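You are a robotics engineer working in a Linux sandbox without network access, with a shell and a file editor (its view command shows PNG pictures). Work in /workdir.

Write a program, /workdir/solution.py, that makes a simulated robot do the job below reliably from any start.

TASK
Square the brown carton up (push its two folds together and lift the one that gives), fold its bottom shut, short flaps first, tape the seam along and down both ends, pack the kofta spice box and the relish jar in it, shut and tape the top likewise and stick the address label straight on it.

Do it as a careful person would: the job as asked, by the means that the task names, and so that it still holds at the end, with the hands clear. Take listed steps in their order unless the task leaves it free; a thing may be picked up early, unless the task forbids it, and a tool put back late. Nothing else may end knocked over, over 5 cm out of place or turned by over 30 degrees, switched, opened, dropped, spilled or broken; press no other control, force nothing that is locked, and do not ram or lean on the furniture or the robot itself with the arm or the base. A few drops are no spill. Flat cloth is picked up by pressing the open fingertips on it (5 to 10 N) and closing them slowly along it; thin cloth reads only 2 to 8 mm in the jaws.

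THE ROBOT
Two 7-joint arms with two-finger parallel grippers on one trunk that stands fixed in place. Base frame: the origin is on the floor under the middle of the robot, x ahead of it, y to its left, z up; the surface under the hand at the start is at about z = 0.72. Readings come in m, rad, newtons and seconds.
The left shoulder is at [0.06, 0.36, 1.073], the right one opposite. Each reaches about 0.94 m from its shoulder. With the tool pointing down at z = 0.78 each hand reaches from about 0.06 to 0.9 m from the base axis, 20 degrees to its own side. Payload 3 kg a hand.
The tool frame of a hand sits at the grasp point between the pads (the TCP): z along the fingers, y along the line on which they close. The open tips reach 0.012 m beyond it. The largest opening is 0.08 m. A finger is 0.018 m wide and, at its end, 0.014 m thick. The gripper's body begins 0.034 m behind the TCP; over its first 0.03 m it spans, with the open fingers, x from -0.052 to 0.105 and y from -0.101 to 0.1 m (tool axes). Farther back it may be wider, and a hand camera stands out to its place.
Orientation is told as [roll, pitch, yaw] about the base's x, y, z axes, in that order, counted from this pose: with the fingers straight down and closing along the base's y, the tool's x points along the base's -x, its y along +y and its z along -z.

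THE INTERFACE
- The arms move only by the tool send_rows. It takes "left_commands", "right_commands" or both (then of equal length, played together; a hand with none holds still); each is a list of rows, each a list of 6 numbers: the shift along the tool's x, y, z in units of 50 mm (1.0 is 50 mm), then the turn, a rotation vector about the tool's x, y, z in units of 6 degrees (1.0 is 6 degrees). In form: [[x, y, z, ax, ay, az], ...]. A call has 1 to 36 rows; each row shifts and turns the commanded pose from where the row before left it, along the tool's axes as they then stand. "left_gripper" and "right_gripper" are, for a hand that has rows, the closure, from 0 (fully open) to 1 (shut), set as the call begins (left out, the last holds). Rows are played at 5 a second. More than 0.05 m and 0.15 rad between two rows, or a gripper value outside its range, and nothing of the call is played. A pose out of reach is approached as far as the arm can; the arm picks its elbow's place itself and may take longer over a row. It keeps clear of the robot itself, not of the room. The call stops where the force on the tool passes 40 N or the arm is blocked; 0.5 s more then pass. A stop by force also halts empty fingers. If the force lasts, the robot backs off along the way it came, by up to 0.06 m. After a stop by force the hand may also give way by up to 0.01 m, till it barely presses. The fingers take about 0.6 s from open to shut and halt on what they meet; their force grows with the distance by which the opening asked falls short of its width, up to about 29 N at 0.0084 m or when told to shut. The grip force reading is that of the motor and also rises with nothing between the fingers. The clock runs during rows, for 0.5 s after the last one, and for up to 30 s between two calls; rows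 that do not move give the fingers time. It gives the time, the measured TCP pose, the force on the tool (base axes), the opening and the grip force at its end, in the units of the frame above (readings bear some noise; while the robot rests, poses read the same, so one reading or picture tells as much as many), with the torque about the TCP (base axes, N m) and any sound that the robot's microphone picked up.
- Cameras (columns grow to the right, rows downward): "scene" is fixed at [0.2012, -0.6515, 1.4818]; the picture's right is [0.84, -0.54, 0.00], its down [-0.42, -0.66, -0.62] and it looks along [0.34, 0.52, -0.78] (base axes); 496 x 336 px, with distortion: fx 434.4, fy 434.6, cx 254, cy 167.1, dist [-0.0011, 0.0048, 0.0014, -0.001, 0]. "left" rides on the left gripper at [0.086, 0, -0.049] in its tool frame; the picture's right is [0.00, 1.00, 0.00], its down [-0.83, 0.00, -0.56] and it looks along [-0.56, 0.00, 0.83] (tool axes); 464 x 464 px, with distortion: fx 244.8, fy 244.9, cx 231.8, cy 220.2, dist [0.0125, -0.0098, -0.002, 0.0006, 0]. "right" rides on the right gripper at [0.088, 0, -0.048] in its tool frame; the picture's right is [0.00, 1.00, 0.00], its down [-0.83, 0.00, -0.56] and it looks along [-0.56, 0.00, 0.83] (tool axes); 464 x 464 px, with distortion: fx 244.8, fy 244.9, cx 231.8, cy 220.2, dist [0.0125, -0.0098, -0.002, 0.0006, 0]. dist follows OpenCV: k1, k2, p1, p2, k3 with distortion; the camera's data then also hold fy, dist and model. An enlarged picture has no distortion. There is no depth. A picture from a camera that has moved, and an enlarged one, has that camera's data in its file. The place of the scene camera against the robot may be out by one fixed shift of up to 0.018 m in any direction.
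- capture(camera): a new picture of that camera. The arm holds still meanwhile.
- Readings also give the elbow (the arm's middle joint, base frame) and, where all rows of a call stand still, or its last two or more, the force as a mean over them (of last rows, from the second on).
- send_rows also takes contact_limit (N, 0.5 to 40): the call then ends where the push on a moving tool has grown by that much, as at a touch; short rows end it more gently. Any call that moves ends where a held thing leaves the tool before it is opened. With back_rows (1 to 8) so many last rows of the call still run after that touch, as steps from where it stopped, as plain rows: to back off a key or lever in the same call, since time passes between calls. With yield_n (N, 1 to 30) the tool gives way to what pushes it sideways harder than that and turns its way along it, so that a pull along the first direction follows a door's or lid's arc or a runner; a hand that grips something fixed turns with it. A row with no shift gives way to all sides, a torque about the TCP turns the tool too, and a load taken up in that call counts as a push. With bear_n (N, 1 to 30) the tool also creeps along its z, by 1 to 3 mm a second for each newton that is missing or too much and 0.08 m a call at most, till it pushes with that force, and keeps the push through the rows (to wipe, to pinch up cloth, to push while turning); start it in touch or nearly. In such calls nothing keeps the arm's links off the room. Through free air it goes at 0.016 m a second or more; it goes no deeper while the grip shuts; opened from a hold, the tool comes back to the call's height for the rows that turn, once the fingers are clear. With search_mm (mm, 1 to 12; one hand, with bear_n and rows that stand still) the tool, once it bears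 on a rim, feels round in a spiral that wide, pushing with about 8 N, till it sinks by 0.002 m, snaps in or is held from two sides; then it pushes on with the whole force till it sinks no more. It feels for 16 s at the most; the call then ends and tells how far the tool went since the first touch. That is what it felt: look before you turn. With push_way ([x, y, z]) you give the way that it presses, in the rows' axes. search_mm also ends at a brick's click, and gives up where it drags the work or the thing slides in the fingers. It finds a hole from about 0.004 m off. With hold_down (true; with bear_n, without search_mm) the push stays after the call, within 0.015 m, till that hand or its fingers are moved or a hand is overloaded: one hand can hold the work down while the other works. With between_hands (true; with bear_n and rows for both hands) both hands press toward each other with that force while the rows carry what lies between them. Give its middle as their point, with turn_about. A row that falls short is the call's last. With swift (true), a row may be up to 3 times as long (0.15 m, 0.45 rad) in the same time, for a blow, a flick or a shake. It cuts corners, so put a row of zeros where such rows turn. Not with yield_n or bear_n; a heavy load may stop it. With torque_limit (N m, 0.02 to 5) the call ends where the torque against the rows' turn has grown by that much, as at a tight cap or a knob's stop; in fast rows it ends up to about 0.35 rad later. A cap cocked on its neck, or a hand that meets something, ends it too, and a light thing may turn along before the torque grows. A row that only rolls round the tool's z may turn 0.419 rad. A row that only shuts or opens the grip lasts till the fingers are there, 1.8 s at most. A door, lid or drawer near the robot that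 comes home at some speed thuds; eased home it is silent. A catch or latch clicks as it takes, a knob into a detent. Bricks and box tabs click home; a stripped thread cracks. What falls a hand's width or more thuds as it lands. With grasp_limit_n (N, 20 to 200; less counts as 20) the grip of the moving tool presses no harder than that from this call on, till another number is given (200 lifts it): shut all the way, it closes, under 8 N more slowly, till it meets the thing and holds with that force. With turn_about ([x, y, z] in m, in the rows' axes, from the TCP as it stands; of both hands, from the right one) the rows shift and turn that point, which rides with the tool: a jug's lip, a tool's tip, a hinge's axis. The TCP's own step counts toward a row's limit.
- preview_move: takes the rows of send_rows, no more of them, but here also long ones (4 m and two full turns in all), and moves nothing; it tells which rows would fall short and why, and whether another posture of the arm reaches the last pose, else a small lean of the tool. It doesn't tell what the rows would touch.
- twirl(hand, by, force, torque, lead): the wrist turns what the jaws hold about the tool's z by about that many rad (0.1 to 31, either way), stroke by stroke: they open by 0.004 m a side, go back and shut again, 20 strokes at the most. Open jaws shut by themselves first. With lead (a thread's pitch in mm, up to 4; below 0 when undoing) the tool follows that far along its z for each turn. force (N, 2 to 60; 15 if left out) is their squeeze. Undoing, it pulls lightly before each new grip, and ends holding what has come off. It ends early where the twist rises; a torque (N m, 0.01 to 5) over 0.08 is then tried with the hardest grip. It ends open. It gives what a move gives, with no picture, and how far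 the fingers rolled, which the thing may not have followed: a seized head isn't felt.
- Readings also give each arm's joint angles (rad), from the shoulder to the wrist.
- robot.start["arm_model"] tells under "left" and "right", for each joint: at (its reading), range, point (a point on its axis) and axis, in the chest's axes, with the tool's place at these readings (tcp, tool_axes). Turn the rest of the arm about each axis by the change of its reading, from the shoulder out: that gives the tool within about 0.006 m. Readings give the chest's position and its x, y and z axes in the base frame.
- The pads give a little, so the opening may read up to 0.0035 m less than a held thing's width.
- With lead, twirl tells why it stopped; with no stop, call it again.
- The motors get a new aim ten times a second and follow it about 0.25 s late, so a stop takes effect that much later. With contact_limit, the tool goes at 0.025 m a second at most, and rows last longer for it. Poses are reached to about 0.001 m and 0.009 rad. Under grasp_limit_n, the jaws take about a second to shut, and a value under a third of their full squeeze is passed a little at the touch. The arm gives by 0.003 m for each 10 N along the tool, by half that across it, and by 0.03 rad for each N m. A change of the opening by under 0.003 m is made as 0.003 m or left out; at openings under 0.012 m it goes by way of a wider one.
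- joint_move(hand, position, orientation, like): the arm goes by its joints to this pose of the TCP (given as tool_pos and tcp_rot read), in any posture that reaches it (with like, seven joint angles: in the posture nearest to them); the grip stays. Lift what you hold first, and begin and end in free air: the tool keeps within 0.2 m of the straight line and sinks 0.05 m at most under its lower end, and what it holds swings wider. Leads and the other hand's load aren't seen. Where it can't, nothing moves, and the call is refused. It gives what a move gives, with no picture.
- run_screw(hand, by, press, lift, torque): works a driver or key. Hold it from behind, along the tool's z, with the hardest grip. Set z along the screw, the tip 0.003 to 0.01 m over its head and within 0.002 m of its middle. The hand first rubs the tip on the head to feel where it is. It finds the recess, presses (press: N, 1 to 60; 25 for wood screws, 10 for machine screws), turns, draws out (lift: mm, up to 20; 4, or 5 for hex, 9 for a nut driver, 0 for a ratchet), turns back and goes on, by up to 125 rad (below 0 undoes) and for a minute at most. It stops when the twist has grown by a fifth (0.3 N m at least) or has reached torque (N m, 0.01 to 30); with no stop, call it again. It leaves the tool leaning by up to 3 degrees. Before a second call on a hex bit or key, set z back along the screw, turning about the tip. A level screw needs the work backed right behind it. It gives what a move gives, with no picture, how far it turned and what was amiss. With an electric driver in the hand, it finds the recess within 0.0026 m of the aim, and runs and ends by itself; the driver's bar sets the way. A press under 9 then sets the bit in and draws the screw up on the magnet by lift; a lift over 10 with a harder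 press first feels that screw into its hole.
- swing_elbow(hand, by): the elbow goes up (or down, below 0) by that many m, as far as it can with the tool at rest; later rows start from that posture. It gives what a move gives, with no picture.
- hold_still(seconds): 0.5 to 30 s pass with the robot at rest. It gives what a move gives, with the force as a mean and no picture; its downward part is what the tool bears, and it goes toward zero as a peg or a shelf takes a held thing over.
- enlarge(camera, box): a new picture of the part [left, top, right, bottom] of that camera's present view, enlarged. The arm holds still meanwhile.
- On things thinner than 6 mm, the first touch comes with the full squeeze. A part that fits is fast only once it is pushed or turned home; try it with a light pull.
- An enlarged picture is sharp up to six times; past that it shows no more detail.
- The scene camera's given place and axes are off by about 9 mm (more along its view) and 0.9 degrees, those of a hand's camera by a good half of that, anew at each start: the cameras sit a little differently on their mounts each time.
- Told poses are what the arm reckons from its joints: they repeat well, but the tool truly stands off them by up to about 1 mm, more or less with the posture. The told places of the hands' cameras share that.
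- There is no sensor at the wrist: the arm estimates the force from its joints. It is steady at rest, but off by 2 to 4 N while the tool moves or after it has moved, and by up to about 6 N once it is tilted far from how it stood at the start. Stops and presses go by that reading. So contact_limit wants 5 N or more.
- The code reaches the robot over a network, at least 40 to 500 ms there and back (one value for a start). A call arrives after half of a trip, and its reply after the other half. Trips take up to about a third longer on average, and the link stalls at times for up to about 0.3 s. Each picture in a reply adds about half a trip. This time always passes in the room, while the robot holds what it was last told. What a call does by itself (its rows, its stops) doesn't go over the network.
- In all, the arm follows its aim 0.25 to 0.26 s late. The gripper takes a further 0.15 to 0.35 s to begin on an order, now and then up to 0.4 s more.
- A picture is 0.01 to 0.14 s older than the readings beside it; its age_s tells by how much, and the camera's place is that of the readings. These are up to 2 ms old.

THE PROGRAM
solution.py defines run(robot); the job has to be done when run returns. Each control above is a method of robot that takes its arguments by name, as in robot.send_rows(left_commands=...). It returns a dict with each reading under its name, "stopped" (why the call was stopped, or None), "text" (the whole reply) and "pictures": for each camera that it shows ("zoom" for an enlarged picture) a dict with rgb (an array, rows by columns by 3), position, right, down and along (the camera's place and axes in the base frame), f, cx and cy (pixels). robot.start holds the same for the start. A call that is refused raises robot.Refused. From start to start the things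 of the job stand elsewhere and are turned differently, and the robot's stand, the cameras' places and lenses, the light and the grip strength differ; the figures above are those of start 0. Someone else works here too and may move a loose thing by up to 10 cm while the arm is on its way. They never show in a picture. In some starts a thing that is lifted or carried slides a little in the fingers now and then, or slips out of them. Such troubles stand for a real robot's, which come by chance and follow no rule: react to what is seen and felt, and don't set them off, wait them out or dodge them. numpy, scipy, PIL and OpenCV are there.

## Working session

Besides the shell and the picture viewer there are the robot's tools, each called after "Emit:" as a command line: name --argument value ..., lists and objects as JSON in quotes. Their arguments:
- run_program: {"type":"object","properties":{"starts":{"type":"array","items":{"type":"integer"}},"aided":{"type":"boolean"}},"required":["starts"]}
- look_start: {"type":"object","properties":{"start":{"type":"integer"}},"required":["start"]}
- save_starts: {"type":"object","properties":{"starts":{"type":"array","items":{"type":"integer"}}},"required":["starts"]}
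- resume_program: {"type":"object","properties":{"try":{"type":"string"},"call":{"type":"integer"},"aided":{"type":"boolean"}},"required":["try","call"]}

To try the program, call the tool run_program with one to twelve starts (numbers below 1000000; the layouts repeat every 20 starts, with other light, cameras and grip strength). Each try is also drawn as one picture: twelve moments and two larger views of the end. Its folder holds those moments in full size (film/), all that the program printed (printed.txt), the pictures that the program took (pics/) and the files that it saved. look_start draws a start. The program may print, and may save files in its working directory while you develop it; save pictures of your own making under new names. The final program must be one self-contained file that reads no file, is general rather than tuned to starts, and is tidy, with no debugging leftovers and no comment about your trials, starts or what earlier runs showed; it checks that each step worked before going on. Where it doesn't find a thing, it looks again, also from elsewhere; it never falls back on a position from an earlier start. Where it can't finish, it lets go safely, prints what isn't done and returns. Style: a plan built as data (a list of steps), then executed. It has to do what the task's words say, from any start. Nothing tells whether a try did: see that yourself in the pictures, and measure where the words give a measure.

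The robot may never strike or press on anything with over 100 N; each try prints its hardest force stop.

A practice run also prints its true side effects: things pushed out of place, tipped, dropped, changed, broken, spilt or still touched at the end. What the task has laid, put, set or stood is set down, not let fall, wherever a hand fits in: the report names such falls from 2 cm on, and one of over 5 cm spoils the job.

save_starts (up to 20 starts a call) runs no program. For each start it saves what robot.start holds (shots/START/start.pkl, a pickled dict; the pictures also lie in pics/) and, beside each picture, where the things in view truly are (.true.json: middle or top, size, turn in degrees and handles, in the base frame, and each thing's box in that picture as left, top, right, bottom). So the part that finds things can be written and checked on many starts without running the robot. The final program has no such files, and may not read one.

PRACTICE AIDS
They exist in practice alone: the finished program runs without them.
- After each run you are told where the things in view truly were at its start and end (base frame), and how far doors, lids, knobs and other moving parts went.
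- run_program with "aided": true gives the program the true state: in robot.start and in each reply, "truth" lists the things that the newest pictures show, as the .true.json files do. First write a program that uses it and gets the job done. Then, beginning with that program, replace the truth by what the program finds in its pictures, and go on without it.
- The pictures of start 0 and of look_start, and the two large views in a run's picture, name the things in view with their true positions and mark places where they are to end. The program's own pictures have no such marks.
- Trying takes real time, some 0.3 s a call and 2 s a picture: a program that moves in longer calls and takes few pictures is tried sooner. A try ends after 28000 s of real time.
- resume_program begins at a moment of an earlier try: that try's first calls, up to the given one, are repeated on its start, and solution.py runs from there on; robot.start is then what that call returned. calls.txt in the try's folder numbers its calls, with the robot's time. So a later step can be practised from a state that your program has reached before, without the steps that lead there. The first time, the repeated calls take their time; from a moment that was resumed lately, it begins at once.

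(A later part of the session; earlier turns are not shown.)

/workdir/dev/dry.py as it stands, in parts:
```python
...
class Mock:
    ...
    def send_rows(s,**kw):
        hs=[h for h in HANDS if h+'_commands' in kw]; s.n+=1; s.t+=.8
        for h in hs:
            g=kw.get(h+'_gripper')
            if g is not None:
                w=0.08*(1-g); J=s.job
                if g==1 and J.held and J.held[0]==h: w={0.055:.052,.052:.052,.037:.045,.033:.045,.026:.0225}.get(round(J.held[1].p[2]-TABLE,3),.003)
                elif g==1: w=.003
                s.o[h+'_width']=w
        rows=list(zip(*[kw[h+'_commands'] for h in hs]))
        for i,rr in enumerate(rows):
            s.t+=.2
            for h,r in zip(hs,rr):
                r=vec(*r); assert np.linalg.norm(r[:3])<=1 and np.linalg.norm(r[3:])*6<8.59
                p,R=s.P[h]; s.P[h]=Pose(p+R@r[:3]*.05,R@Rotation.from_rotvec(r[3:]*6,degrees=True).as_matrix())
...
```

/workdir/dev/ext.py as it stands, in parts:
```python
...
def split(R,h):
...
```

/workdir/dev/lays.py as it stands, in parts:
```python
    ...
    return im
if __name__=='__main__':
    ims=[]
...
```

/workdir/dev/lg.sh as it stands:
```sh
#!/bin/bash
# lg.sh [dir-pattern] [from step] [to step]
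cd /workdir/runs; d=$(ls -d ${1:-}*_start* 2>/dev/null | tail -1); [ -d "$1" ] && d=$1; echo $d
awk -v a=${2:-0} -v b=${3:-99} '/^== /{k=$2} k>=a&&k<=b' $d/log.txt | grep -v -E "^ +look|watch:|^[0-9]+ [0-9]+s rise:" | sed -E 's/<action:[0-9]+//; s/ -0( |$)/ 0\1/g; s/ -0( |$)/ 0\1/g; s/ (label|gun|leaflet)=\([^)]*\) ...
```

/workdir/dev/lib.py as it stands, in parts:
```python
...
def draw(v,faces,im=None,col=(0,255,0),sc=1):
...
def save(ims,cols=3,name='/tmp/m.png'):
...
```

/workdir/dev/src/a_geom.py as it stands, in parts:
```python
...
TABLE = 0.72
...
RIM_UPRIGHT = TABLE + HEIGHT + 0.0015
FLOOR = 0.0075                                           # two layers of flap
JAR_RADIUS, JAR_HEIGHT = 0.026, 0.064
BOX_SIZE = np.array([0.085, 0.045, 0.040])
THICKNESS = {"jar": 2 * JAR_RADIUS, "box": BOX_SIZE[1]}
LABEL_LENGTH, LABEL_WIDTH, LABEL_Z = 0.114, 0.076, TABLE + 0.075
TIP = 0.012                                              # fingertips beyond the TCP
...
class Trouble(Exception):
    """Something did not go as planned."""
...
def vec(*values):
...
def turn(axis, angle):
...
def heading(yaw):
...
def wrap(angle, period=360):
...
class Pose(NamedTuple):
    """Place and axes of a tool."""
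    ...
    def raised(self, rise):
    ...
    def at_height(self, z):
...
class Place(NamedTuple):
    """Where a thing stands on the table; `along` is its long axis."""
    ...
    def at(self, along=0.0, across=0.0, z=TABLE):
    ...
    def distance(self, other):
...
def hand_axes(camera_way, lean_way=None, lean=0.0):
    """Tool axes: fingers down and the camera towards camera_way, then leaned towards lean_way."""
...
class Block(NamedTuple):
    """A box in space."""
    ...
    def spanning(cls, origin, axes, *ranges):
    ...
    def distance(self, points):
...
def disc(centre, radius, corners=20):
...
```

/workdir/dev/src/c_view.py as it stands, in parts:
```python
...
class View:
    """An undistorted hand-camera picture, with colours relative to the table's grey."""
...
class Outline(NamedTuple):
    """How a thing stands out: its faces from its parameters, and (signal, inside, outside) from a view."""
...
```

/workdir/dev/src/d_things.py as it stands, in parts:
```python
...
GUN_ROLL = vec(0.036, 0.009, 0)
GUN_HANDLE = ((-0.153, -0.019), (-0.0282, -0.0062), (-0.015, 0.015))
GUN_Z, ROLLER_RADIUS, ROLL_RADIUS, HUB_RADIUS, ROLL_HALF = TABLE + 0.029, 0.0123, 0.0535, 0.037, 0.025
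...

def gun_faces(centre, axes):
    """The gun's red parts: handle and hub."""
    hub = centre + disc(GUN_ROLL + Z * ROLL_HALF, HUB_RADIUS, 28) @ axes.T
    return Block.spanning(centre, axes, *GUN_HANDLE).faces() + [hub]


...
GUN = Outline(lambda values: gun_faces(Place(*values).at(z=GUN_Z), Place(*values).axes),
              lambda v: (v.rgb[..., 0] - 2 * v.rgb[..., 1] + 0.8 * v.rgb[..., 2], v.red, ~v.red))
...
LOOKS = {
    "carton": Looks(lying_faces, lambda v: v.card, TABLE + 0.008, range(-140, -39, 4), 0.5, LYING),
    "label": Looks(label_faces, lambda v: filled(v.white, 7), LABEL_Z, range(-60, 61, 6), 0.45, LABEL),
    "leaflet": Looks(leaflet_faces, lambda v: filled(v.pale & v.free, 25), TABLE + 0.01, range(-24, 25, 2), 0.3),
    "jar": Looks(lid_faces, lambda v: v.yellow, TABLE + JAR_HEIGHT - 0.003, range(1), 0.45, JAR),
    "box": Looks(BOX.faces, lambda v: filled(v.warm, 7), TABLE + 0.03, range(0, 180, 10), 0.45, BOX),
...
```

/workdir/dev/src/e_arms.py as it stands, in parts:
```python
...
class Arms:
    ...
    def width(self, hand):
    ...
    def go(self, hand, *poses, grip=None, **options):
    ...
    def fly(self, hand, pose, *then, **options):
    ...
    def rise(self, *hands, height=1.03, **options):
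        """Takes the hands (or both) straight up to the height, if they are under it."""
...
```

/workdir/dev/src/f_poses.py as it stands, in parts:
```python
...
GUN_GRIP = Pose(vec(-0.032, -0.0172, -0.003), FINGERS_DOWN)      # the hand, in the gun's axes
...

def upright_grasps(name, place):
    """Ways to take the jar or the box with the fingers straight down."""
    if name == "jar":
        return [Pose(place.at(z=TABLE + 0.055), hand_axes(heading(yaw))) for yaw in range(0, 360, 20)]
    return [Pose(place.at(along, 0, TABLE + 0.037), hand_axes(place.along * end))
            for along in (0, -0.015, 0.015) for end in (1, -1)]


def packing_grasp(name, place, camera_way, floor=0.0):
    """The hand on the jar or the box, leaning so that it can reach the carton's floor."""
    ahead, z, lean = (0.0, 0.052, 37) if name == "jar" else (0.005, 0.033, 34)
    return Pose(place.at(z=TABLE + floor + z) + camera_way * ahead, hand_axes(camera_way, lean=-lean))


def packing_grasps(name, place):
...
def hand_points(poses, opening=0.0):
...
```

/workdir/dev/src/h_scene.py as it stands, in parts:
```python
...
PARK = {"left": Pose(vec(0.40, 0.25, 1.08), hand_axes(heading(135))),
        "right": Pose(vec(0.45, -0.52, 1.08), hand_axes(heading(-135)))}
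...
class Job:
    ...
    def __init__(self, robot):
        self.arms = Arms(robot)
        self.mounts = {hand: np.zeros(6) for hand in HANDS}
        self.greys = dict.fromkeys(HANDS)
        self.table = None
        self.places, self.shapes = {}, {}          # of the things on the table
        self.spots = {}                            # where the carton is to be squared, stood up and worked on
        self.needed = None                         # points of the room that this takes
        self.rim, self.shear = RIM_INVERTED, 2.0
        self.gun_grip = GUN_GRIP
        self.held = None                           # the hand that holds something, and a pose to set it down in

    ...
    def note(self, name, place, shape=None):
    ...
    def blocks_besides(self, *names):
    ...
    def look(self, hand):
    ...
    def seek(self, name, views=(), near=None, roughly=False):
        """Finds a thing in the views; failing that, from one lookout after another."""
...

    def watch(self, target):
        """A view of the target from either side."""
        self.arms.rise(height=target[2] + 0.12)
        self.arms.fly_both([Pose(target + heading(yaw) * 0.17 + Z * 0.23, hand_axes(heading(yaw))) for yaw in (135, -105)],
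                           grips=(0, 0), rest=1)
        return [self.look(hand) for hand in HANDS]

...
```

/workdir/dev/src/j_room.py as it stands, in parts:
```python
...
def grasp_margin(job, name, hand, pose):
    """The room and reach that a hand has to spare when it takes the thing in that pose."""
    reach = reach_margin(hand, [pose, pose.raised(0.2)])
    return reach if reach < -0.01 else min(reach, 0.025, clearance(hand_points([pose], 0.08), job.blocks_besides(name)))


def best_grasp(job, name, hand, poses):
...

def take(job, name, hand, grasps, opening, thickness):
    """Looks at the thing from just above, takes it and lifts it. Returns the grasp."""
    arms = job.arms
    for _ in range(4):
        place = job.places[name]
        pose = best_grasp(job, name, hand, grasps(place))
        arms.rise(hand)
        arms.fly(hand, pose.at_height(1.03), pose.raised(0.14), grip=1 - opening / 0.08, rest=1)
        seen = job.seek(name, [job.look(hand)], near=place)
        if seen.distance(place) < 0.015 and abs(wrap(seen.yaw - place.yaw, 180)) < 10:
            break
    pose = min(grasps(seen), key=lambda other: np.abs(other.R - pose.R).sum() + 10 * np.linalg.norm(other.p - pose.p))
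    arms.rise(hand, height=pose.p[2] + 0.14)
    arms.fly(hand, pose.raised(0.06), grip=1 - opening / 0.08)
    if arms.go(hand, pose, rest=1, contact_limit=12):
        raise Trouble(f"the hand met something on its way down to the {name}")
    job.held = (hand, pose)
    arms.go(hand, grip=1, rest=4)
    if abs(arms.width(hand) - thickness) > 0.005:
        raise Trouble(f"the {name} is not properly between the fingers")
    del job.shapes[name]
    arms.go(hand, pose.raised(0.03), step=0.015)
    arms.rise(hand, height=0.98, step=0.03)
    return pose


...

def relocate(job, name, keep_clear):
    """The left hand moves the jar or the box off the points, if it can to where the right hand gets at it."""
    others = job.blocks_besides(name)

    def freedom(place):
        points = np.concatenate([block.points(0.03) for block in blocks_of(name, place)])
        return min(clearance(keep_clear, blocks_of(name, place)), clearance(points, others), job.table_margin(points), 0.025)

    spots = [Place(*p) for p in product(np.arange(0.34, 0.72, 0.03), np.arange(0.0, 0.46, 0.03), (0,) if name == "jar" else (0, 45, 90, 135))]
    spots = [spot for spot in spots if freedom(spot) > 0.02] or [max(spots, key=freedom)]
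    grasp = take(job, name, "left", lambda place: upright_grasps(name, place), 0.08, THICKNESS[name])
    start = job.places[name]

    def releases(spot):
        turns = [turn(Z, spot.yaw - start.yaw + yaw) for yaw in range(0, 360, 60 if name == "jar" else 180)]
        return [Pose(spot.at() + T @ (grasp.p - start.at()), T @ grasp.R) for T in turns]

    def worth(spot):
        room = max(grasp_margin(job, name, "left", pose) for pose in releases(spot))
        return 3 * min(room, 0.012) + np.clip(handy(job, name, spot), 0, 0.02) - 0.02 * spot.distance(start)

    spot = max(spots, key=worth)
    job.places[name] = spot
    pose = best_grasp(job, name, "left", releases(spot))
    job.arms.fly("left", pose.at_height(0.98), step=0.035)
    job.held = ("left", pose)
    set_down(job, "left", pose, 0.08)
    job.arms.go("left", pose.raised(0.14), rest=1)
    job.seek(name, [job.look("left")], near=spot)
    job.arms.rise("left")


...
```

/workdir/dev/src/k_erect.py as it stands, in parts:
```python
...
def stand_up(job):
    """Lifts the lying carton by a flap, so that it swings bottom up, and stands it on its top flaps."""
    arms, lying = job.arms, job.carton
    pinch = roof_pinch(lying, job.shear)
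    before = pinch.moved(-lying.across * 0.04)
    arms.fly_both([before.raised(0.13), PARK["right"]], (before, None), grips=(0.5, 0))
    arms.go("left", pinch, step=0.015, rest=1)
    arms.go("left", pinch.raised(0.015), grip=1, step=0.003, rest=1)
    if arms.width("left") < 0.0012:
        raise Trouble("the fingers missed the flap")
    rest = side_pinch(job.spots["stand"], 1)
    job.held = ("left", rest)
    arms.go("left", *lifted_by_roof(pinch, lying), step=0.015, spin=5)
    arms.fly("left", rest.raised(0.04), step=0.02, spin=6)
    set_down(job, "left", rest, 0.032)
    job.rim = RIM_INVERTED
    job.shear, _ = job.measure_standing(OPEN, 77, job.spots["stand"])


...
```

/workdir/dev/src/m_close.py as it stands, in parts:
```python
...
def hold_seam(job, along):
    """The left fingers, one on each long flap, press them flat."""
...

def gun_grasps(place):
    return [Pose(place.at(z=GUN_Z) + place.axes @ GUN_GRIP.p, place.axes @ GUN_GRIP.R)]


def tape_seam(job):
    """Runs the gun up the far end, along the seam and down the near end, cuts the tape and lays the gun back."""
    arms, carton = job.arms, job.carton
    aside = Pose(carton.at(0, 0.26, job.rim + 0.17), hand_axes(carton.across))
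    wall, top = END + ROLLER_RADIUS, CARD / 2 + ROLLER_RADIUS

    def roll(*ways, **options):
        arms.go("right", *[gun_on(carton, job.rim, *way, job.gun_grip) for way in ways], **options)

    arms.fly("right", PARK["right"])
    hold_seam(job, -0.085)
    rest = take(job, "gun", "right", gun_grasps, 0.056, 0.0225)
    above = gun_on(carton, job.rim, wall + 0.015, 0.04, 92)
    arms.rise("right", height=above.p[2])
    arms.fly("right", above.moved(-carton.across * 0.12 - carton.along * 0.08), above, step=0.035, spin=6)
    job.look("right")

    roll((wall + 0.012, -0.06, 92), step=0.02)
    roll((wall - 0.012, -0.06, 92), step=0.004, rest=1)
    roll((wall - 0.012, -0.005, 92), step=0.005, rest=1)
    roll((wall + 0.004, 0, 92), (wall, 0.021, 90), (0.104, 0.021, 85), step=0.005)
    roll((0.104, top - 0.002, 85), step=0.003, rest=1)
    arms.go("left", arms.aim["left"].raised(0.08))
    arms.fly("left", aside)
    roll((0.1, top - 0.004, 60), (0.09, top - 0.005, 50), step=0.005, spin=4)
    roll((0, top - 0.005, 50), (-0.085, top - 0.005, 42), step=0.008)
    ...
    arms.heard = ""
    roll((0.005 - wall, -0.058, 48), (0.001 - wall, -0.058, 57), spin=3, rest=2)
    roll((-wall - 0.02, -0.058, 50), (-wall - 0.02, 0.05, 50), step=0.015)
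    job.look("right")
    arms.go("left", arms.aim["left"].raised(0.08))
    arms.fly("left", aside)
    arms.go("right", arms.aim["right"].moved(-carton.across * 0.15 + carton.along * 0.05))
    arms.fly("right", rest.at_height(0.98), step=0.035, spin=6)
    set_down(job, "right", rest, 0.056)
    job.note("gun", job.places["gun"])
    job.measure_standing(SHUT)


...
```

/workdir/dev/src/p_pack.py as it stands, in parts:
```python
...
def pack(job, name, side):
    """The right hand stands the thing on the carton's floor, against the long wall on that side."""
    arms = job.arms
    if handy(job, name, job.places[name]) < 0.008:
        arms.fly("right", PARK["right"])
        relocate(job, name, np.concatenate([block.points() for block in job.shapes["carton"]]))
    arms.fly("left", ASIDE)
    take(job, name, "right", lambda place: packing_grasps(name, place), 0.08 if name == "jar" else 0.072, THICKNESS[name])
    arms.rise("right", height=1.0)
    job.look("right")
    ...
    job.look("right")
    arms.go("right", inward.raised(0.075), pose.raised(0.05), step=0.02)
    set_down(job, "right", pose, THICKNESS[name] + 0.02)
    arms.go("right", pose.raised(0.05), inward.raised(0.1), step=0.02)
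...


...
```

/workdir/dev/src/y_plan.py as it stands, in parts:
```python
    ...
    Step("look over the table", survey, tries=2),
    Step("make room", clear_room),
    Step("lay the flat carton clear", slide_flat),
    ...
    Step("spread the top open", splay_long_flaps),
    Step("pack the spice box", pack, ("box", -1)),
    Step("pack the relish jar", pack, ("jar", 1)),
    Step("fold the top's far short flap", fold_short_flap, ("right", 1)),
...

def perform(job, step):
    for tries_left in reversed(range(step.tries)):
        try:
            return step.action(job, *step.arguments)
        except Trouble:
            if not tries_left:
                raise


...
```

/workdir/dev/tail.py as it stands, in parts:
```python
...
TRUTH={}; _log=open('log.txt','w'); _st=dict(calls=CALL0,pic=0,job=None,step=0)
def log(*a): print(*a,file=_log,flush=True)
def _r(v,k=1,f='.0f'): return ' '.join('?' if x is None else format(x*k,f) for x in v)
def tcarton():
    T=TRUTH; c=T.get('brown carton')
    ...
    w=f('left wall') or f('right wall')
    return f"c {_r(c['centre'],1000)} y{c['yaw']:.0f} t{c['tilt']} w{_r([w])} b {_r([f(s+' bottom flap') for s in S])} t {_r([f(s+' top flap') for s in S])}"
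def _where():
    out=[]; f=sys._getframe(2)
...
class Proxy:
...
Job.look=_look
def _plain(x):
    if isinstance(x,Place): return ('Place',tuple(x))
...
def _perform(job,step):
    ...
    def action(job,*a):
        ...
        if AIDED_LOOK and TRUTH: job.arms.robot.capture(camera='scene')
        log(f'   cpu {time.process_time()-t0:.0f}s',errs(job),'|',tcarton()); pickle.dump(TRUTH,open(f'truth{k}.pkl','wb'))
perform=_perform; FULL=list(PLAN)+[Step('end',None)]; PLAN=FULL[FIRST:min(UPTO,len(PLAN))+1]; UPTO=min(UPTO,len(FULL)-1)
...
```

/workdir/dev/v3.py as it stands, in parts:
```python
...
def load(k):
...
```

```bash
cd /workdir/dev && python - <<'E'
s=open('src/a_geom.py').read()
s=s.replace('''THICKNESS = {"jar": 2 * JAR_RADIUS, "box": BOX_SIZE[1]}
''','''THICKNESS = {"jar": 2 * JAR_RADIUS, "box": BOX_SIZE[1], "gun": 0.0225}     # between the jaws
OPENING = {"jar": 0.072, "box": 0.063, "gun": 0.056}
''')
open('src/a_geom.py','w').write(s)

s=open('src/f_poses.py').read()
a=s.index('def upright_grasps'); b=s.index('def packing_grasp(')
s=s[:a]+'''def moving_grasps(name, place):
    """Ways to take a thing off the table, the plainest first."""
    if name == "gun":
        return [Pose(place.at(z=GUN_Z) + place.axes @ GUN_GRIP.p, place.axes @ GUN_GRIP.R)]
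    if name == "jar":
        return [Pose(place.at(z=TABLE + 0.055), hand_axes(heading(yaw))) for yaw in range(0, 360, 20)]
    return [Pose(place.at(along * end, 0, TABLE + 0.037), hand_axes(place.along * end, lean=lean))
            for along, lean in ((0, 0), (-0.015, 0), (0.015, 0), (-0.02, -25), (0.02, 15)) for end in (1, -1)]


'''+s[b:]
open('src/f_poses.py','w').write(s)

s=open('src/j_room.py').read()
s=s.replace("hand_points([pose], 0.08), job.blocks_besides(name)","hand_points([pose], OPENING[name]), job.blocks_besides(name)")
a=s.index('def take('); b=s.index('def relocate')
s=s[:a]+'''def still_there(job, name, hand):
    """Looks at the thing again; false if it has been moved since it was last seen."""
    before = job.places[name]
    now = job.seek(name, [job.look(hand)], near=before)
    return now.distance(before) < 0.012 and abs(wrap(now.yaw - before.yaw, 180)) < 8


def take(job, name, hand, grasps):
    """Looks at the thing from just above, takes it and lifts it. Returns the grasp."""
    arms = job.arms
    pose = best_grasp(job, name, hand, grasps(name, job.places[name]))
    if grasp_margin(job, name, hand, pose) < -0.005:
        raise Trouble(f"the {hand} hand can't get at the {name}")
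    arms.rise(hand)
    arms.fly(hand, pose.at_height(1.03), pose.raised(0.14), grip=1 - OPENING[name] / 0.08, rest=1)
    for height in (0.06, 0.0):
        if not still_there(job, name, hand):
            raise Trouble(f"the {name} has been moved")
        pose = min(grasps(name, job.places[name]), key=lambda other: np.abs(other.R - pose.R).sum() + 10 * np.linalg.norm(other.p - pose.p))
        if arms.go(hand, pose.raised(height), rest=1, **({} if height else {"contact_limit": 12})):
            raise Trouble(f"the hand met something on its way down to the {name}")
    job.held = (name, hand, pose)
    arms.go(hand, grip=1, rest=4)
    if abs(arms.width(hand) - THICKNESS[name]) > 0.005:
        raise Trouble(f"the {name} is not properly between the fingers")
    del job.shapes[name]
    arms.go(hand, pose.raised(0.03), step=0.015)
    arms.rise(hand, height=0.98, step=0.03)
    return pose


def set_down(job, pose):
    """Lowers what is held until it stands, and lets go."""
    arms, (name, hand, _) = job.arms, job.held
    job.held = (name, hand, pose)
    if arms.aim[hand].p[2] > pose.p[2] + 0.025:
        arms.go(hand, pose.raised(0.02), step=0.03)
    arms.go(hand, pose.raised(-0.002), contact_limit=8)
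    arms.go(hand, grip=1 - OPENING[name] / 0.08, rest=4)
    job.held = None


'''+s[b:]
s=s.replace('''    grasp = take(job, name, "left", lambda place: upright_grasps(name, place), 0.08, THICKNESS[name])''','''    grasp = take(job, name, "left", moving_grasps)''')
s=s.replace('''    job.held = ("left", pose)
    set_down(job, "left", pose, 0.08)''','''    set_down(job, pose)''')
open('src/j_room.py','w').write(s)

s=open('src/a_geom.py').read()
s=s.replace('"gun": 0.056}','"gun": 0.056, "carton": 0.032}')
open('src/a_geom.py','w').write(s)

s=open('src/k_erect.py').read()
s=s.replace('job.held = ("left", rest)','job.held = ("carton", "left", rest)').replace('set_down(job, "left", rest, 0.032)','set_down(job, rest)')
open('src/k_erect.py','w').write(s)

s=open('src/m_close.py').read()
a=s.index('def gun_grasps'); b=s.index('def tape_seam')
s=s[:a]+s[b:]
s=s.replace('take(job, "gun", "right", gun_grasps, 0.056, 0.0225)','take(job, "gun", "right", moving_grasps)').replace('set_down(job, "right", rest, 0.056)','set_down(job, rest)')
open('src/m_close.py','w').write(s)

s=open('src/p_pack.py').read()
s=s.replace('''take(job, name, "right", lambda place: packing_grasps(name, place), 0.08 if name == "jar" else 0.072, THICKNESS[name])''','''take(job, name, "right", packing_grasps)''')
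s=s.replace('set_down(job, "right", pose, THICKNESS[name] + 0.02)','set_down(job, pose)')
open('src/p_pack.py','w').write(s)

s=open('src/y_plan.py').read()
s=s.replace('''def perform(job, step):
    for tries_left in reversed(range(step.tries)):
        try:
            return step.action(job, *step.arguments)
        except Trouble:
''','''def let_go(job):
    """Sets down what is held, takes the hands up and looks where it has come to stand."""
    arms = job.arms
    if job.held:
        name, hand, rest = job.held
        if arms.aim[hand].p[2] > rest.p[2] + 0.05:
            arms.rise(hand, height=0.98)
            arms.fly(hand, rest.at_height(0.98), step=0.035, spin=6)
        set_down(job, rest)
        arms.go(hand, rest.raised(0.14), rest=1)
        if name != "carton":
            job.seek(name, [job.look(hand)], near=job.places[name])
    arms.rise()


def perform(job, step):
    for tries_left in reversed(range(step.tries)):
        try:
            return step.action(job, *step.arguments)
        except Trouble:
            let_go(job)
''')
s=s.replace('("box", -1))','("box", -1), tries=4)').replace('("jar", 1))','("jar", 1), tries=4)').replace('clear_room),','clear_room, tries=4),')
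open('src/y_plan.py','w').write(s)

s=open('tail.py').read()
s=s.replace("""                log(m)
""","""                for n_ in ('kofta spice box','relish jar','red tape gun','address label','label feeder','leaflet'):
                    g=TRUTH.get(n_)
                    if g:
                        k_=n_.split()[-1]; now=vec(*g['centre']); old=_st.get(k_)
                        if old is not None and np.linalg.norm(now-old)>0.004 and not (k_=='gun' and 'tape_seam' in m and 'take' not in m and 'set_down' not in m): m+=f" *{k_} {_r(now,1000)} y{g['yaw']:.0f} t{g.get('tilt')}"
                        _st[k_]=now
                log(m)
""")
s=s.replace("""    return f"c {_r(c['centre'],1000)} y{c['yaw']:.0f} t{c['tilt']} w{_r([w])} b {_r([f(s+' bottom flap') for s in S])} t {_r([f(s+' top flap') for s in S])}"
""","""    r=f"c {_r(c['centre'],1000)} y{c['yaw']:.0f} t{c['tilt']} w{_r([w])} b {_r([f(s+' bottom flap') for s in S])} t {_r([f(s+' top flap') for s in S])}".replace(' -0 ',' 0 ').replace(' -0 ',' 0 ').replace('b 90 90 90 90 ','')
    if r==_st.get('tc') and not full: return '='
    _st['tc']=r; return r
""").replace("def tcarton():","def tcarton(full=False):").replace("'|',tcarton())","'|',tcarton(True))")
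open('tail.py','w').write(s)
s=open('dry.py').read()
s=s.replace("if g==1 and J.held and J.held[0]==h: w={0.055:.052,.052:.052,.037:.045,.033:.045,.026:.0225}.get(round(J.held[1].p[2]-TABLE,3),.003)","if g==1 and J.held and J.held[1]==h: w=THICKNESS.get(J.held[0],.003)")
open('dry.py','w').write(s)
E
python build.py 99 072_start1 11
```

```text
resume 072_start1 call 178
1670 lines
```

Emit:
resume_program --try "072_start1" --call 178 --aided true

```text
start 1: the program ran to its end; ended at 649 s after 112 calls; force stops 0; side effects: none; picture: runs/073_start1/film.png
truly, at the start (base frame, m): brown carton middle [0.55, -0.175, 0.722], turned -90.0 degrees; kofta spice box middle [0.508, 0.16, 0.74], turned 68.0 degrees; brown carton inside top [0.505, -0.175, 0.798], turned -90.0 degrees; relish jar middle [0.414, 0.169, 0.752], turned 52.0 degrees; address label middle [0.645, 0.08, 0.795], turned -90.0 degrees; brown carton back wall middle [0.55, -0.325, 0.731], turned to 178.0 degrees (shut 90.0, open 0.0); brown carton left wall middle [0.55, -0.14, 0.728], turned to 2.0 degrees (shut 90.0, open 0.0); brown carton back top flap middle [0.639, -0.325, 0.731], turned to 0.0 degrees (shut 90.0, open 0.0); brown carton front top flap middle [0.639, -0.175, 0.722], turned to 0.0 degrees (shut 90.0, open 0.0); brown carton left top flap middle [0.635, -0.14, 0.728], turned to 0.0 degrees (shut 90.0, open 0.0); brown carton back bottom flap middle [0.461, -0.325, 0.731], turned to 0.0 degrees (shut 90.0, open 0.0); brown carton front bottom flap middle [0.461, -0.175, 0.722], turned to 0.0 degrees (shut 90.0, open 0.0); label feeder middle [0.671, 0.08, 0.757], turned -90.0 degrees; brown carton left bottom flap middle [0.465, -0.14,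 0.728], turned to 0.0 degrees (shut 90.0, open 0.0); brown carton right bottom flap middle [0.465, -0.36, 0.724], turned to -0.0 degrees (shut 90.0, open 0.0); leaflet middle [0.899, -0.25, 0.853], turned -90.0 degrees
truly, at the end (base frame, m): brown carton middle [0.487, -0.102, 0.772], turned 25.0 degrees; relish jar middle [0.502, -0.126, 0.755], turned -152.0 degrees; address label middle [0.645, 0.08, 0.795], turned -90.0 degrees; red tape gun middle [0.516, -0.607, 0.749], turned 10.0 degrees; brown carton back top flap middle [0.545, -0.213, 0.848], turned to 48.8 degrees (shut 90.0, open 0.0); brown carton back wall middle [0.557, -0.239, 0.772], turned to 91.7 degrees (shut 90.0, open 0.0); brown carton left top flap middle [0.455, -0.202, 0.82], turned to 88.2 degrees (shut 90.0, open 0.0)
truly, parts that move: brown carton back wall turns from 90 (shut) to 0 (open) degrees: 178 at the start, 91.7 to 178 on the way, 91.7 at the end; brown carton left wall turns from 90 (shut) to 0 (open) degrees: 2 at the start, 2 to 88.3 on the way, 88.3 at the end; brown carton back top flap turns from 90 (shut) to 0 (open) degrees: 0 at the start, -100.8 to 90.5 on the way, 48.8 at the end; brown carton front top flap turns from 90 (shut) to 0 (open) degrees: 0 at the start, -100.3 to 90 on the way, 48.2 at the end; brown carton left top flap turns from 90 (shut) to 0 (open) degrees: 0 at the start, 0 to 124.4 on the way, 88.2 at the end; brown carton back bottom flap turns from 90 (shut) to 0 (open) degrees: 0 at the start, 0 to 90.3 on the way, 90 at the end; brown carton front bottom flap turns from 90 (shut) to 0 (open) degrees: 0 at the start, 0 to 90.3 on the way, 90 at the end; brown carton left bottom flap turns from 90 (shut) to 0 (open) degrees: 0 at the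 start, 0 to 90 on the way, 89.7 at the end
Stopped: the hand met something on its way down to the gun. Not done: tape the top; stick the label on; end
```

```bash
/workdir/dev/lg.sh "" 11
```

```text
073_start1
== 11 pack the spice box (call 178)
179 400s pack:1441 |R 452 -519 1080 F -1 2 2 w79.8 | c 485 -106 772 y25 t90 w88 t 0 0 -51 -51 
180 405s take:1110<relocate:1148 |L 514 176 895 F -1 0 0 w63.4 | = 
182 407s take:1115<relocate:1148 |L 513 176 814 F 0 0 -1 w63.4 | =  *box 455 135 740 y66 t0
185 413s seek:976<still_there:1099 |L 426 100 1093 F 0 1 0 w63.4 |R 452 -518 1080 F -1 -1 1 w79.8 | = 
!! TROUBLE Trouble('the box has been moved') 1113
187 418s pack:1443 |L 298 680 1095 F 0 -1 -1 w63.4 | = 
188 422s take:1110<pack:1444 |R 419 115 892 F -1 0 1 w63.0 | = 
190 424s take:1115<pack:1444 |R 419 117 812 F -1 -2 0 w63.0 | = 
192 428s take:1115<pack:1444 |R 419 116 752 F -1 -2 3 w63.0 | = 
193 430s take:1118<pack:1444 |R 418 116 752 F 0 -2 2 w44.1 | = 
194 432s take:1122<pack:1444 |R 418 116 782 F -2 -1 -2 w44.1 | =  *box 420 121 770 y66 t0
198 439s pack:1451 |R 530 -198 998 F 0 1 -3 w44.1 | =  *box 528 -194 986 y115 t0
200 443s pack:1453 |R 533 -207 809 F -1 0 -2 w44.1 | =  *box 531 -203 797 y115 t0
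201 444s set_down:1132<pack:1454 |R 533 -207 779 F 0 -1 -1 w44.1 | =  *box 531 -203 767 y115 t0
202 445s set_down:1133<pack:1454 |R 534 -205 759 F -2 -2 -1 w44.1 | c 484 -106 772 y25 t90 w88 t 1 0 -51 -51  *box 532 -201 747 y115 t0
203 447s set_down:1134<pack:1454 |R 534 -206 759 F -1 0 0 w63.2 | = 
204 449s pack:1455 |R 530 -199 859 F -1 -1 -2 w63.2 | = 
   cpu 3s  carton=(0.519,-0.175,25)[-1,-1,-0] jar=(0.429,0.240,0)[0,-4] box=(0.421,0.120,66)[249,232,-49] | c 484 -106 772 y25 t90 w88 t 1 0 -51 -51
== 12 pack the relish jar (call 209)
210 460s pack:1443 |L 299 679 1095 F 0 0 0 w80.0 | = 
211 465s take:1110<pack:1444 |R 430 241 909 F 0 -1 -1 w72.0 | = 
213 466s take:1115<pack:1444 |R 428 246 829 F 0 0 -1 w72.0 | = 
215 470s take:1115<pack:1444 |R 427 246 770 F -1 0 0 w72.0 | = 
216 472s take:1118<pack:1444 |R 427 246 770 F -1 0 -1 w51.4 | = 
217 473s take:1122<pack:1444 |R 428 245 799 F -1 -1 -4 w51.4 | =  *jar 430 243 781 y52 t0
221 484s pack:1451 |R 504 -139 999 F 0 1 2 w51.4 | =  *jar 502 -136 981 y-153 t0
223 487s pack:1453 |R 499 -131 828 F 0 -2 2 w51.4 | c 483 -103 772 y25 t90 w88 t 1 0 -50 -51  *jar 497 -127 811 y-153 t0
224 488s set_down:1132<pack:1454 |R 499 -131 798 F -2 -1 3 w51.4 | =  *jar 497 -128 780 y-153 t0
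225 490s set_down:1133<pack:1454 |R 499 -130 776 F 0 -1 3 w51.4 | =  *jar 497 -127 758 y-153 t0
226 492s set_down:1134<pack:1454 |R 499 -130 776 F -1 -1 5 w72.5 | = 
227 494s pack:1455 |R 503 -139 877 F 0 -1 2 w72.5 | = 
   cpu 1s  carton=(0.517,-0.172,25)[-1,-1,-0] jar=(0.427,0.245,0)[-70,372] box=(0.421,0.120,66)[247,229,-49] | c 483 -103 772 y25 t90 w88 t 1 0 -50 -51
== 13 fold the top's far short flap (call 232)
233 504s fold_short_flap:1413 |L 399 250 1077 F 0 -1 -1 w0.0 |R 628 -117 981 F -1 -2 1 w0.0 | = 
234 506s fold_short_flap:1414 |R 628 -117 910 F -1 -1 1 w0.0 | = 
235 508s fold_short_flap:1415 |R 625 -119 906 F -1 1 10 w0.0 | = 
236 516s fold_short_flap:1416 |R 557 -161 828 F 3 1 4 w0.0 | c 473 -108 772 y24 t90 w88 t 1 97 -50 -51  *box 521 -203 744 y115 t0 *jar 486 -132 756 y-153 t0
237 518s fold_short_flap:1416 |R 568 -156 806 F -4 -2 3 w0.0 | c 479 -105 772 y25 t90 w88 t 1 123 -50 -51  *box 527 -201 744 y115 t0 *jar 493 -129 756 y-152 t0
238 521s fold_short_flap:1417 |R 575 -141 966 F -2 -3 0 w0.0 | c 479 -105 772 y25 t90 w88 t 1 65 -50 -51 
   cpu 1s  carton=(0.513,-0.174,25)[-2,-0,-0] jar=(0.427,0.245,0)[-66,374] box=(0.421,0.120,66)[251,226,-49] | c 479 -105 772 y25 t90 w88 t 1 65 -50 -51
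== 14 fold the top's near short flap (call 242)
243 528s fold_short_flap:1413 |L 403 -229 982 F 1 0 0 w0.0 |R 452 -519 1079 F 0 0 1 w0.0 | = 
244 529s fold_short_flap:1414 |L 403 -228 912 F 1 0 0 w0.0 | = 
245 531s fold_short_flap:1415 |L 406 -226 905 F 1 0 3 w0.0 | = 
246 538s fold_short_flap:1416 |L 474 -186 828 F -3 -1 4 w0.0 | c 489 -101 772 y26 t90 w88 t 97 64 -50 -50  *box 539 -196 743 y116 t0 *jar 504 -125 755 y-152 t0
247 541s fold_short_flap:1416 |L 464 -191 808 F 3 2 2 w0.0 | c 486 -102 772 y25 t90 w88 t 124 64 -50 -50  *box 535 -197 743 y115 t0 *jar 500 -126 755 y-152 t0
248 544s fold_short_flap:1417 |L 455 -204 967 F 0 -1 -2 w0.0 | c 486 -102 772 y25 t90 w88 t 65 63 -50 -50 
   cpu 1s  carton=(0.521,-0.171,25)[-1,-0,0] jar=(0.427,0.245,0)[-73,371] box=(0.421,0.120,66)[244,232,-49] | c 486 -102 772 y25 t90 w88 t 65 63 -50 -50
== 15 raise the top's long flaps (call 252)
253 551s raise_long_flaps:1429 |L 452 -25 865 F 0 0 0 w0.0 |R 590 -316 864 F 0 0 1 w0.0 | = 
254 557s raise_long_flaps:1430 |L 485 -94 897 F -5 10 0 w0.0 |R 557 -246 898 F 6 -12 1 w0.0 | c 486 -101 772 y25 t90 w88 t 65 63 3 3 
255 558s raise_long_flaps:1431 |L 462 -47 880 F 1 -1 -1 w0.0 |R 580 -293 879 F -1 1 0 w0.0 | c 486 -101 772 y25 t90 w88 t 65 63 -17 -17 
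   cpu 1s  carton=(0.520,-0.170,25)[-0,-1,0] jar=(0.427,0.245,0)[-74,370] box=(0.421,0.120,66)[244,232,-48] | c 486 -101 772 y25 t90 w88 t 65 63 -17 -17
== 16 fold the top's long flaps (call 260)
261 566s fold_long_flaps:1329 |L 506 -142 885 F 1 0 0 w79.8 |R 589 -310 991 F 0 -1 3 w0.0 | = 
262 570s fold_long_flaps:1331 |L 506 -142 829 F -1 1 5 w79.8 | c 486 -101 772 y25 t90 w88 t 96 96 -17 -17 
263 572s fold_by_edge:1317<fold_long_flaps:1332 |R 568 -268 912 F 0 -1 3 w0.0 | = 
264 574s fold_by_edge:1318<fold_long_flaps:1332 |R 567 -266 906 F 0 -5 10 w0.0 | c 486 -101 772 y25 t90 w88 t 96 96 -17 -18 
265 580s fold_by_edge:1319<fold_long_flaps:1332 |R 530 -188 871 F 2 -4 7 w0.0 | c 486 -101 772 y25 t90 w88 t 96 96 -17 62 
266 582s fold_by_edge:1320<fold_long_flaps:1332 |R 534 -198 839 F -4 5 14 w0.0 | c 487 -101 772 y25 t90 w88 t 96 96 -17 90 
267 584s fold_long_flaps:1333 |L 505 -141 956 F -1 1 -2 w79.8 | c 487 -102 772 y25 t90 w88 t 90 90 -17 90 
268 587s fold_by_edge:1317<fold_long_flaps:1334 |L 473 -71 912 F 0 0 -1 w0.0 | = 
269 589s fold_by_edge:1318<fold_long_flaps:1334 |L 475 -76 906 F -1 2 2 w0.0 | = 
270 595s fold_by_edge:1319<fold_long_flaps:1334 |L 512 -153 873 F -2 2 5 w0.0 | c 487 -102 772 y25 t90 w88 t 90 90 60 90 
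271 597s fold_by_edge:1320<fold_long_flaps:1334 |L 506 -141 841 F 3 -4 6 w0.0 | c 487 -102 772 y25 t90 w88 t 90 90 88 90 
272 599s fold_long_flaps:1335 |L 496 -122 928 F -1 0 -2 w0.0 |R 545 -219 926 F 0 0 2 w0.0 | c 487 -102 772 y25 t90 w88 t 88 88 39 49 
   cpu 1s  carton=(0.521,-0.172,26)[-1,-1,1] jar=(0.427,0.245,0)[-75,371] box=(0.421,0.120,66)[244,233,-48] | c 487 -102 772 y25 t90 w88 t 88 88 39 49
== 17 tape the top (call 277)
278 606s tape_seam:1355 |R 452 -518 1080 F 0 0 2 w80.0 | = 
279 611s hold_seam:1342<tape_seam:1356 |L 445 -210 884 F 0 2 0 w79.6 | c 487 -102 772 y25 t90 w88 t 88 88 40 49 
280 614s hold_seam:1343<tape_seam:1356 |L 445 -210 837 F -1 2 16 w78.3 | c 487 -102 772 y25 t90 w88 t 90 90 90 89 
281 617s take:1110<tape_seam:1357 |R 487 -627 886 F -1 -1 2 w56.1 | c 487 -102 772 y25 t90 w88 t 90 90 90 90 
283 619s take:1115<tape_seam:1357 |R 488 -626 806 F -1 -2 2 w56.1 | = 
286 627s seek:976<still_there:1099 |L 400 251 1077 F 1 0 -1 w79.6 |R 428 -298 1095 F -1 -4 1 w56.1 | = 
288 647s take:1115<tape_seam:1357 |R 482 -594 779 F 0 -1 2 w56.1 j1:0.24 | =  STOP stopped in row 11 (right hand): the force on the tool changed by as much as was asked; the
!! TROUBLE Trouble('the hand met something on its way down to the gun') 1116
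   cpu 3s  carton=(0.521,-0.172,26)[-1,-1,1] jar=(0.427,0.245,0)[-75,371] box=(0.421,0.120,66)[244,233,-48] | c 487 -102 772 y25 t90 w88 t 88 88 48 49
```

```bash
cd /workdir/dev && cat > v5.py <<'E'
from lib import *
def loadv(path):
    d=pickle.load(open(path,'rb')); p=dict(d['p']); p['rgb']=cv2.imdecode(p['rgb'],-1)
    v=View(p,d['mount'],d['grey']); v.free=np.unpackbits(d['free'])[:v.free.size].reshape(v.free.shape)>0; v.d=d; return v
if __name__=='__main__':
    ims=[]
    for a in sys.argv[3:]:
        v=loadv(glob.glob(f'/workdir/runs/{sys.argv[1]}*/v{a}*.pkl')[0]); im=draw(v,[],sc=float(sys.argv[2])); cv2.putText(im,a,(5,20),0,.6,(255,255,0)); ims.append(im)
    save(ims,min(len(ims),int(3/float(sys.argv[2]))))
E
ls ../runs/073_start1/v*.pkl | xargs -n1 basename | tr '\n' ' '; python v5.py 073 0.9 183 191 197 199 214 220 222 282 284
```

```text
v181l.pkl v183l.pkl v186l.pkl v189r.pkl v191r.pkl v197r.pkl v199r.pkl v207l.pkl v208r.pkl v212r.pkl v214r.pkl v220r.pkl v222r.pkl v230l.pkl v231r.pkl v240l.pkl v241r.pkl v250l.pkl v251r.pkl v258l.pkl v259r.pkl v275l.pkl v276r.pkl v282r.pkl v284r.pkl v287r.pkl 
```

View /tmp/m.png

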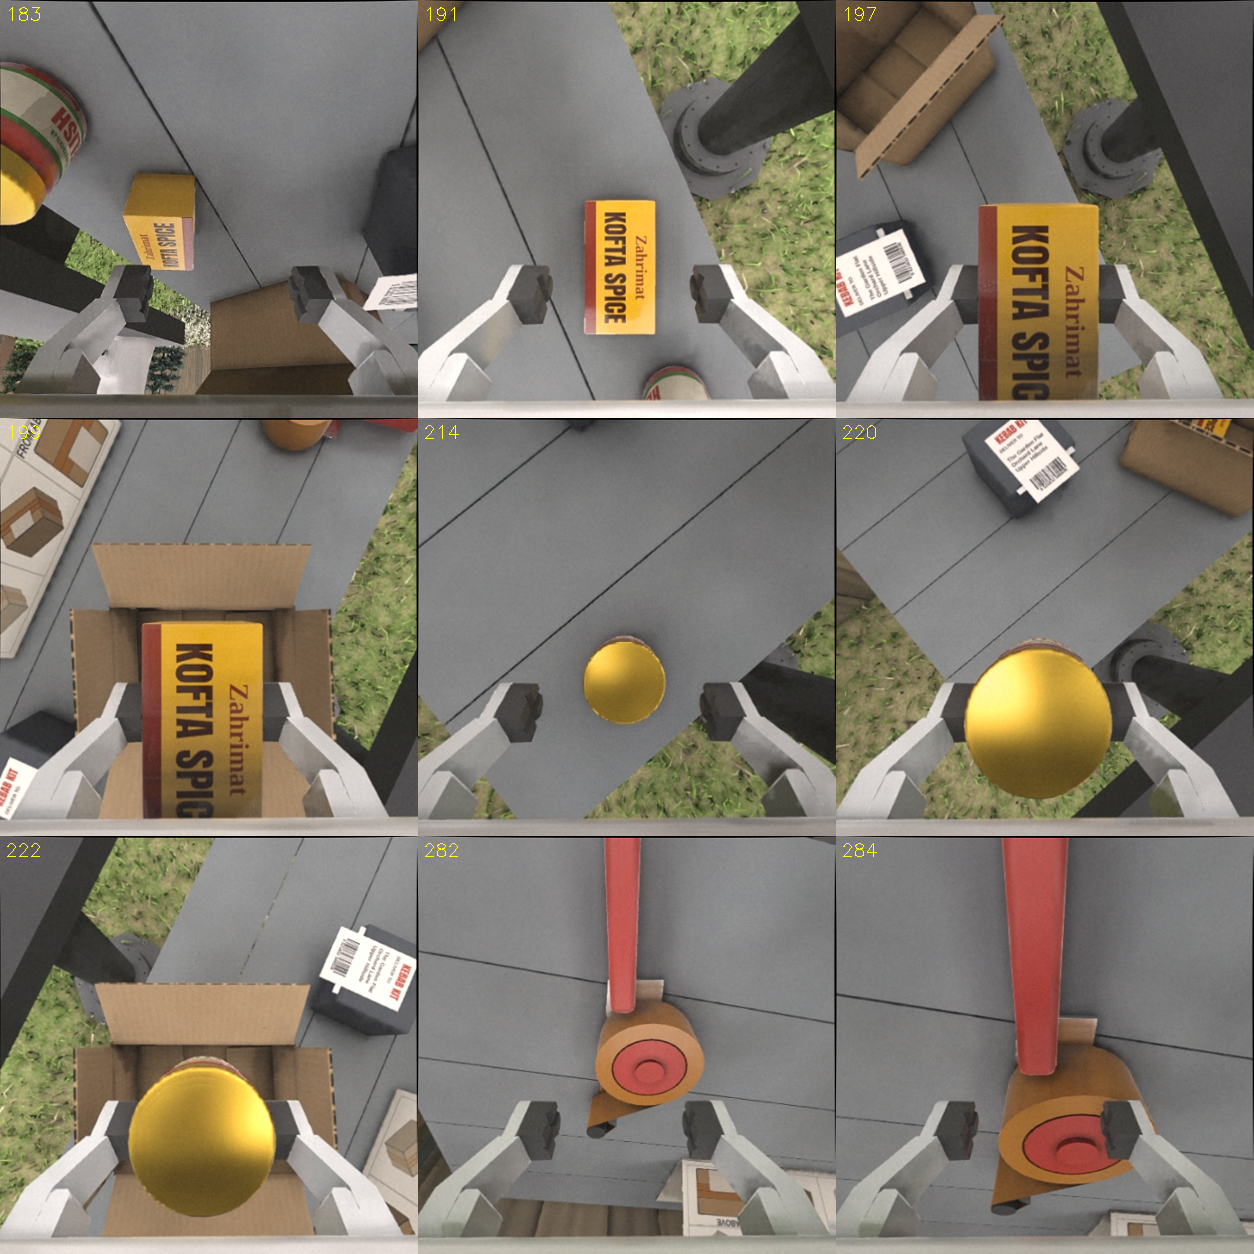

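```bash
cd /workdir/dev && python - <<'E'
s=open('src/j_room.py').read()
a=s.index('def still_there'); b=s.index('def take(')
s=s[:a]+s[b:]
s=s.replace('''        if not still_there(job, name, hand):
            raise Trouble(f"the {name} has been moved")
''','''        job.confirm(name, hand)
''')
open('src/j_room.py','w').write(s)
s=open('src/h_scene.py').read()
s=s.replace('''    def watch(self, target):''','''    def confirm(self, name, hand):
        """Places the thing more exactly from close by. If it has been moved, looks for it and gives up the move."""
        before = self.places[name]
        values, found = fit_outline([self.look(hand)], LOOKS[name].outline, before, (0.01, 0.01, 5), (20, 12, 7, 4, 2.5))
        if found < 0.45 or before.distance(Place(*values)) > 0.012:
            self.arms.rise(hand, rest=1)
            self.seek(name, [self.look(hand)], near=before)
            raise Trouble(f"the {name} is not where it was")
        self.note(name, Place(*values))

    def watch(self, target):''')
s=s.replace('''        self.gun_grip = GUN_GRIP
''','')
s=s.replace("# the hand that holds something, and a pose to set it down in","# what is held, by which hand, and a pose to set it down in")
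open('src/h_scene.py','w').write(s)
s=open('src/e_arms.py').read()
open('src/e_arms.py','w').write(s)
s=open('src/d_things.py').read()
s=s.replace('''def gun_faces(centre, axes):
    """The gun's red parts: handle and hub."""
    hub = centre + disc(GUN_ROLL + Z * ROLL_HALF, HUB_RADIUS, 28) @ axes.T
    return Block.spanning(centre, axes, *GUN_HANDLE).faces() + [hub]
''','''def gun_faces(centre, axes, handle=GUN_HANDLE):
    """The gun's red parts: handle and hub."""
    hub = centre + disc(GUN_ROLL + Z * ROLL_HALF, HUB_RADIUS, 28) @ axes.T
    return Block.spanning(centre, axes, *handle).faces() + [hub]
''')
open('src/d_things.py','w').write(s)
s=open('src/m_close.py').read()
s=s.replace('''def tape_seam(job):''','''def measure_gun_grip(job):
    """How the gun lies in the right hand, since it may have slid or turned between the fingers."""
    hand = job.arms.pose("right")

    def grip(values):
        return Pose(GUN_GRIP.p + vec(values[0], 0, values[1]), turn(Y, values[2]) @ GUN_GRIP.R)

    def faces(values):
        axes = hand.R @ grip(values).R.T
        return gun_faces(hand.p - axes @ grip(values).p, axes, ((-0.11, GUN_HANDLE[0][1]), *GUN_HANDLE[1:]))

    values, found = fit_outline([job.look("right")], Outline(faces, GUN.contrast), (0, 0, 0), (0.01, 0.01, 8), (30, 18, 10, 6, 4))
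    if found < 0.3:
        raise Trouble("the gun has slipped in the fingers")
    return grip(values)


def tape_seam(job):''')
s=s.replace('''*way, job.gun_grip)''','*way, grip)')
s=s.replace('''    arms.fly("right", PARK["right"])
    hold_seam(job, -0.085)
    rest = take(job, "gun", "right", moving_grasps)
''','''    arms.fly("right", PARK["right"])
    rest = take(job, "gun", "right", moving_grasps)
    hold_seam(job, -0.085)
''')
s=s.replace('''    job.look("right")

    roll((wall + 0.012''','''    grip = measure_gun_grip(job)

    roll((wall + 0.012''')
s=s.replace("above, step=0.035, spin=6)","above, step=0.035, spin=6, rest=1)")
open('src/m_close.py','w').write(s)
s=open('src/a_geom.py').read()
s=s.replace("FLOOR = 0.0075                                           # two layers of flap","FLOOR = 0.0045                                           # the long flaps, between the short ones")
open('src/a_geom.py','w').write(s)
s=open('tail.py').read()
s=s.replace("def _plain(x):","""_fit0=fit_outline
def fit_outline(*a,**k):
    v,f=_fit0(*a,**k); w=_where()
    if not w.startswith('find'): log('   fit',w,np.round(v,4),f'{f:.2f}')
    return v,f
def _plain(x):""")
open('tail.py','w').write(s)
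E
cat > v6.py <<'E'
from v5 import *
class J: pass
v=loadv('/workdir/runs/071_start1/v124r.pkl'); j=J(); j.arms=J(); j.arms.pose=lambda h: Pose(*v.d['pose'][h]); j.look=lambda h: v
import lib
f0=lib.fit_outline
def ff(*a):
    r=f0(*a); print(r); global FACES; FACES=a[1].faces(r[0]); return r
lib.fit_outline=ff
g=lib.measure_gun_grip(j); ims=[draw(v,FACES)]
for n in ('282','284'):
    v=loadv(f'/workdir/runs/073_start1/v{n}r.pkl'); r=f0([v],GUN,(.514,-.605,10),(.01,.01,5),(20,12,7,4,2.5)); print(r,v.d['T']['red tape gun']['centre']); ims.append(draw(v,GUN.faces(r[0])))
for n in ('141r','151l','152r'): ims.append(draw(loadv(f'/workdir/runs/071_start1/v{n}.pkl'),[]))
save(ims,3)
E
python v6.py; python build.py 99 073_start1 17
```

```text
(array([-0.007 ,  0.0038, -0.3137]), np.float64(0.5053763440860215))
(array([ 0.5155, -0.6041, 10.2096]), np.float64(0.6527777777777778)) [0.516, -0.605, 0.749]
(array([ 0.5149, -0.6029, 10.7315]), np.float64(0.3498452012383901)) [0.516, -0.605, 0.749]
resume 073_start1 call 277
1693 lines
```

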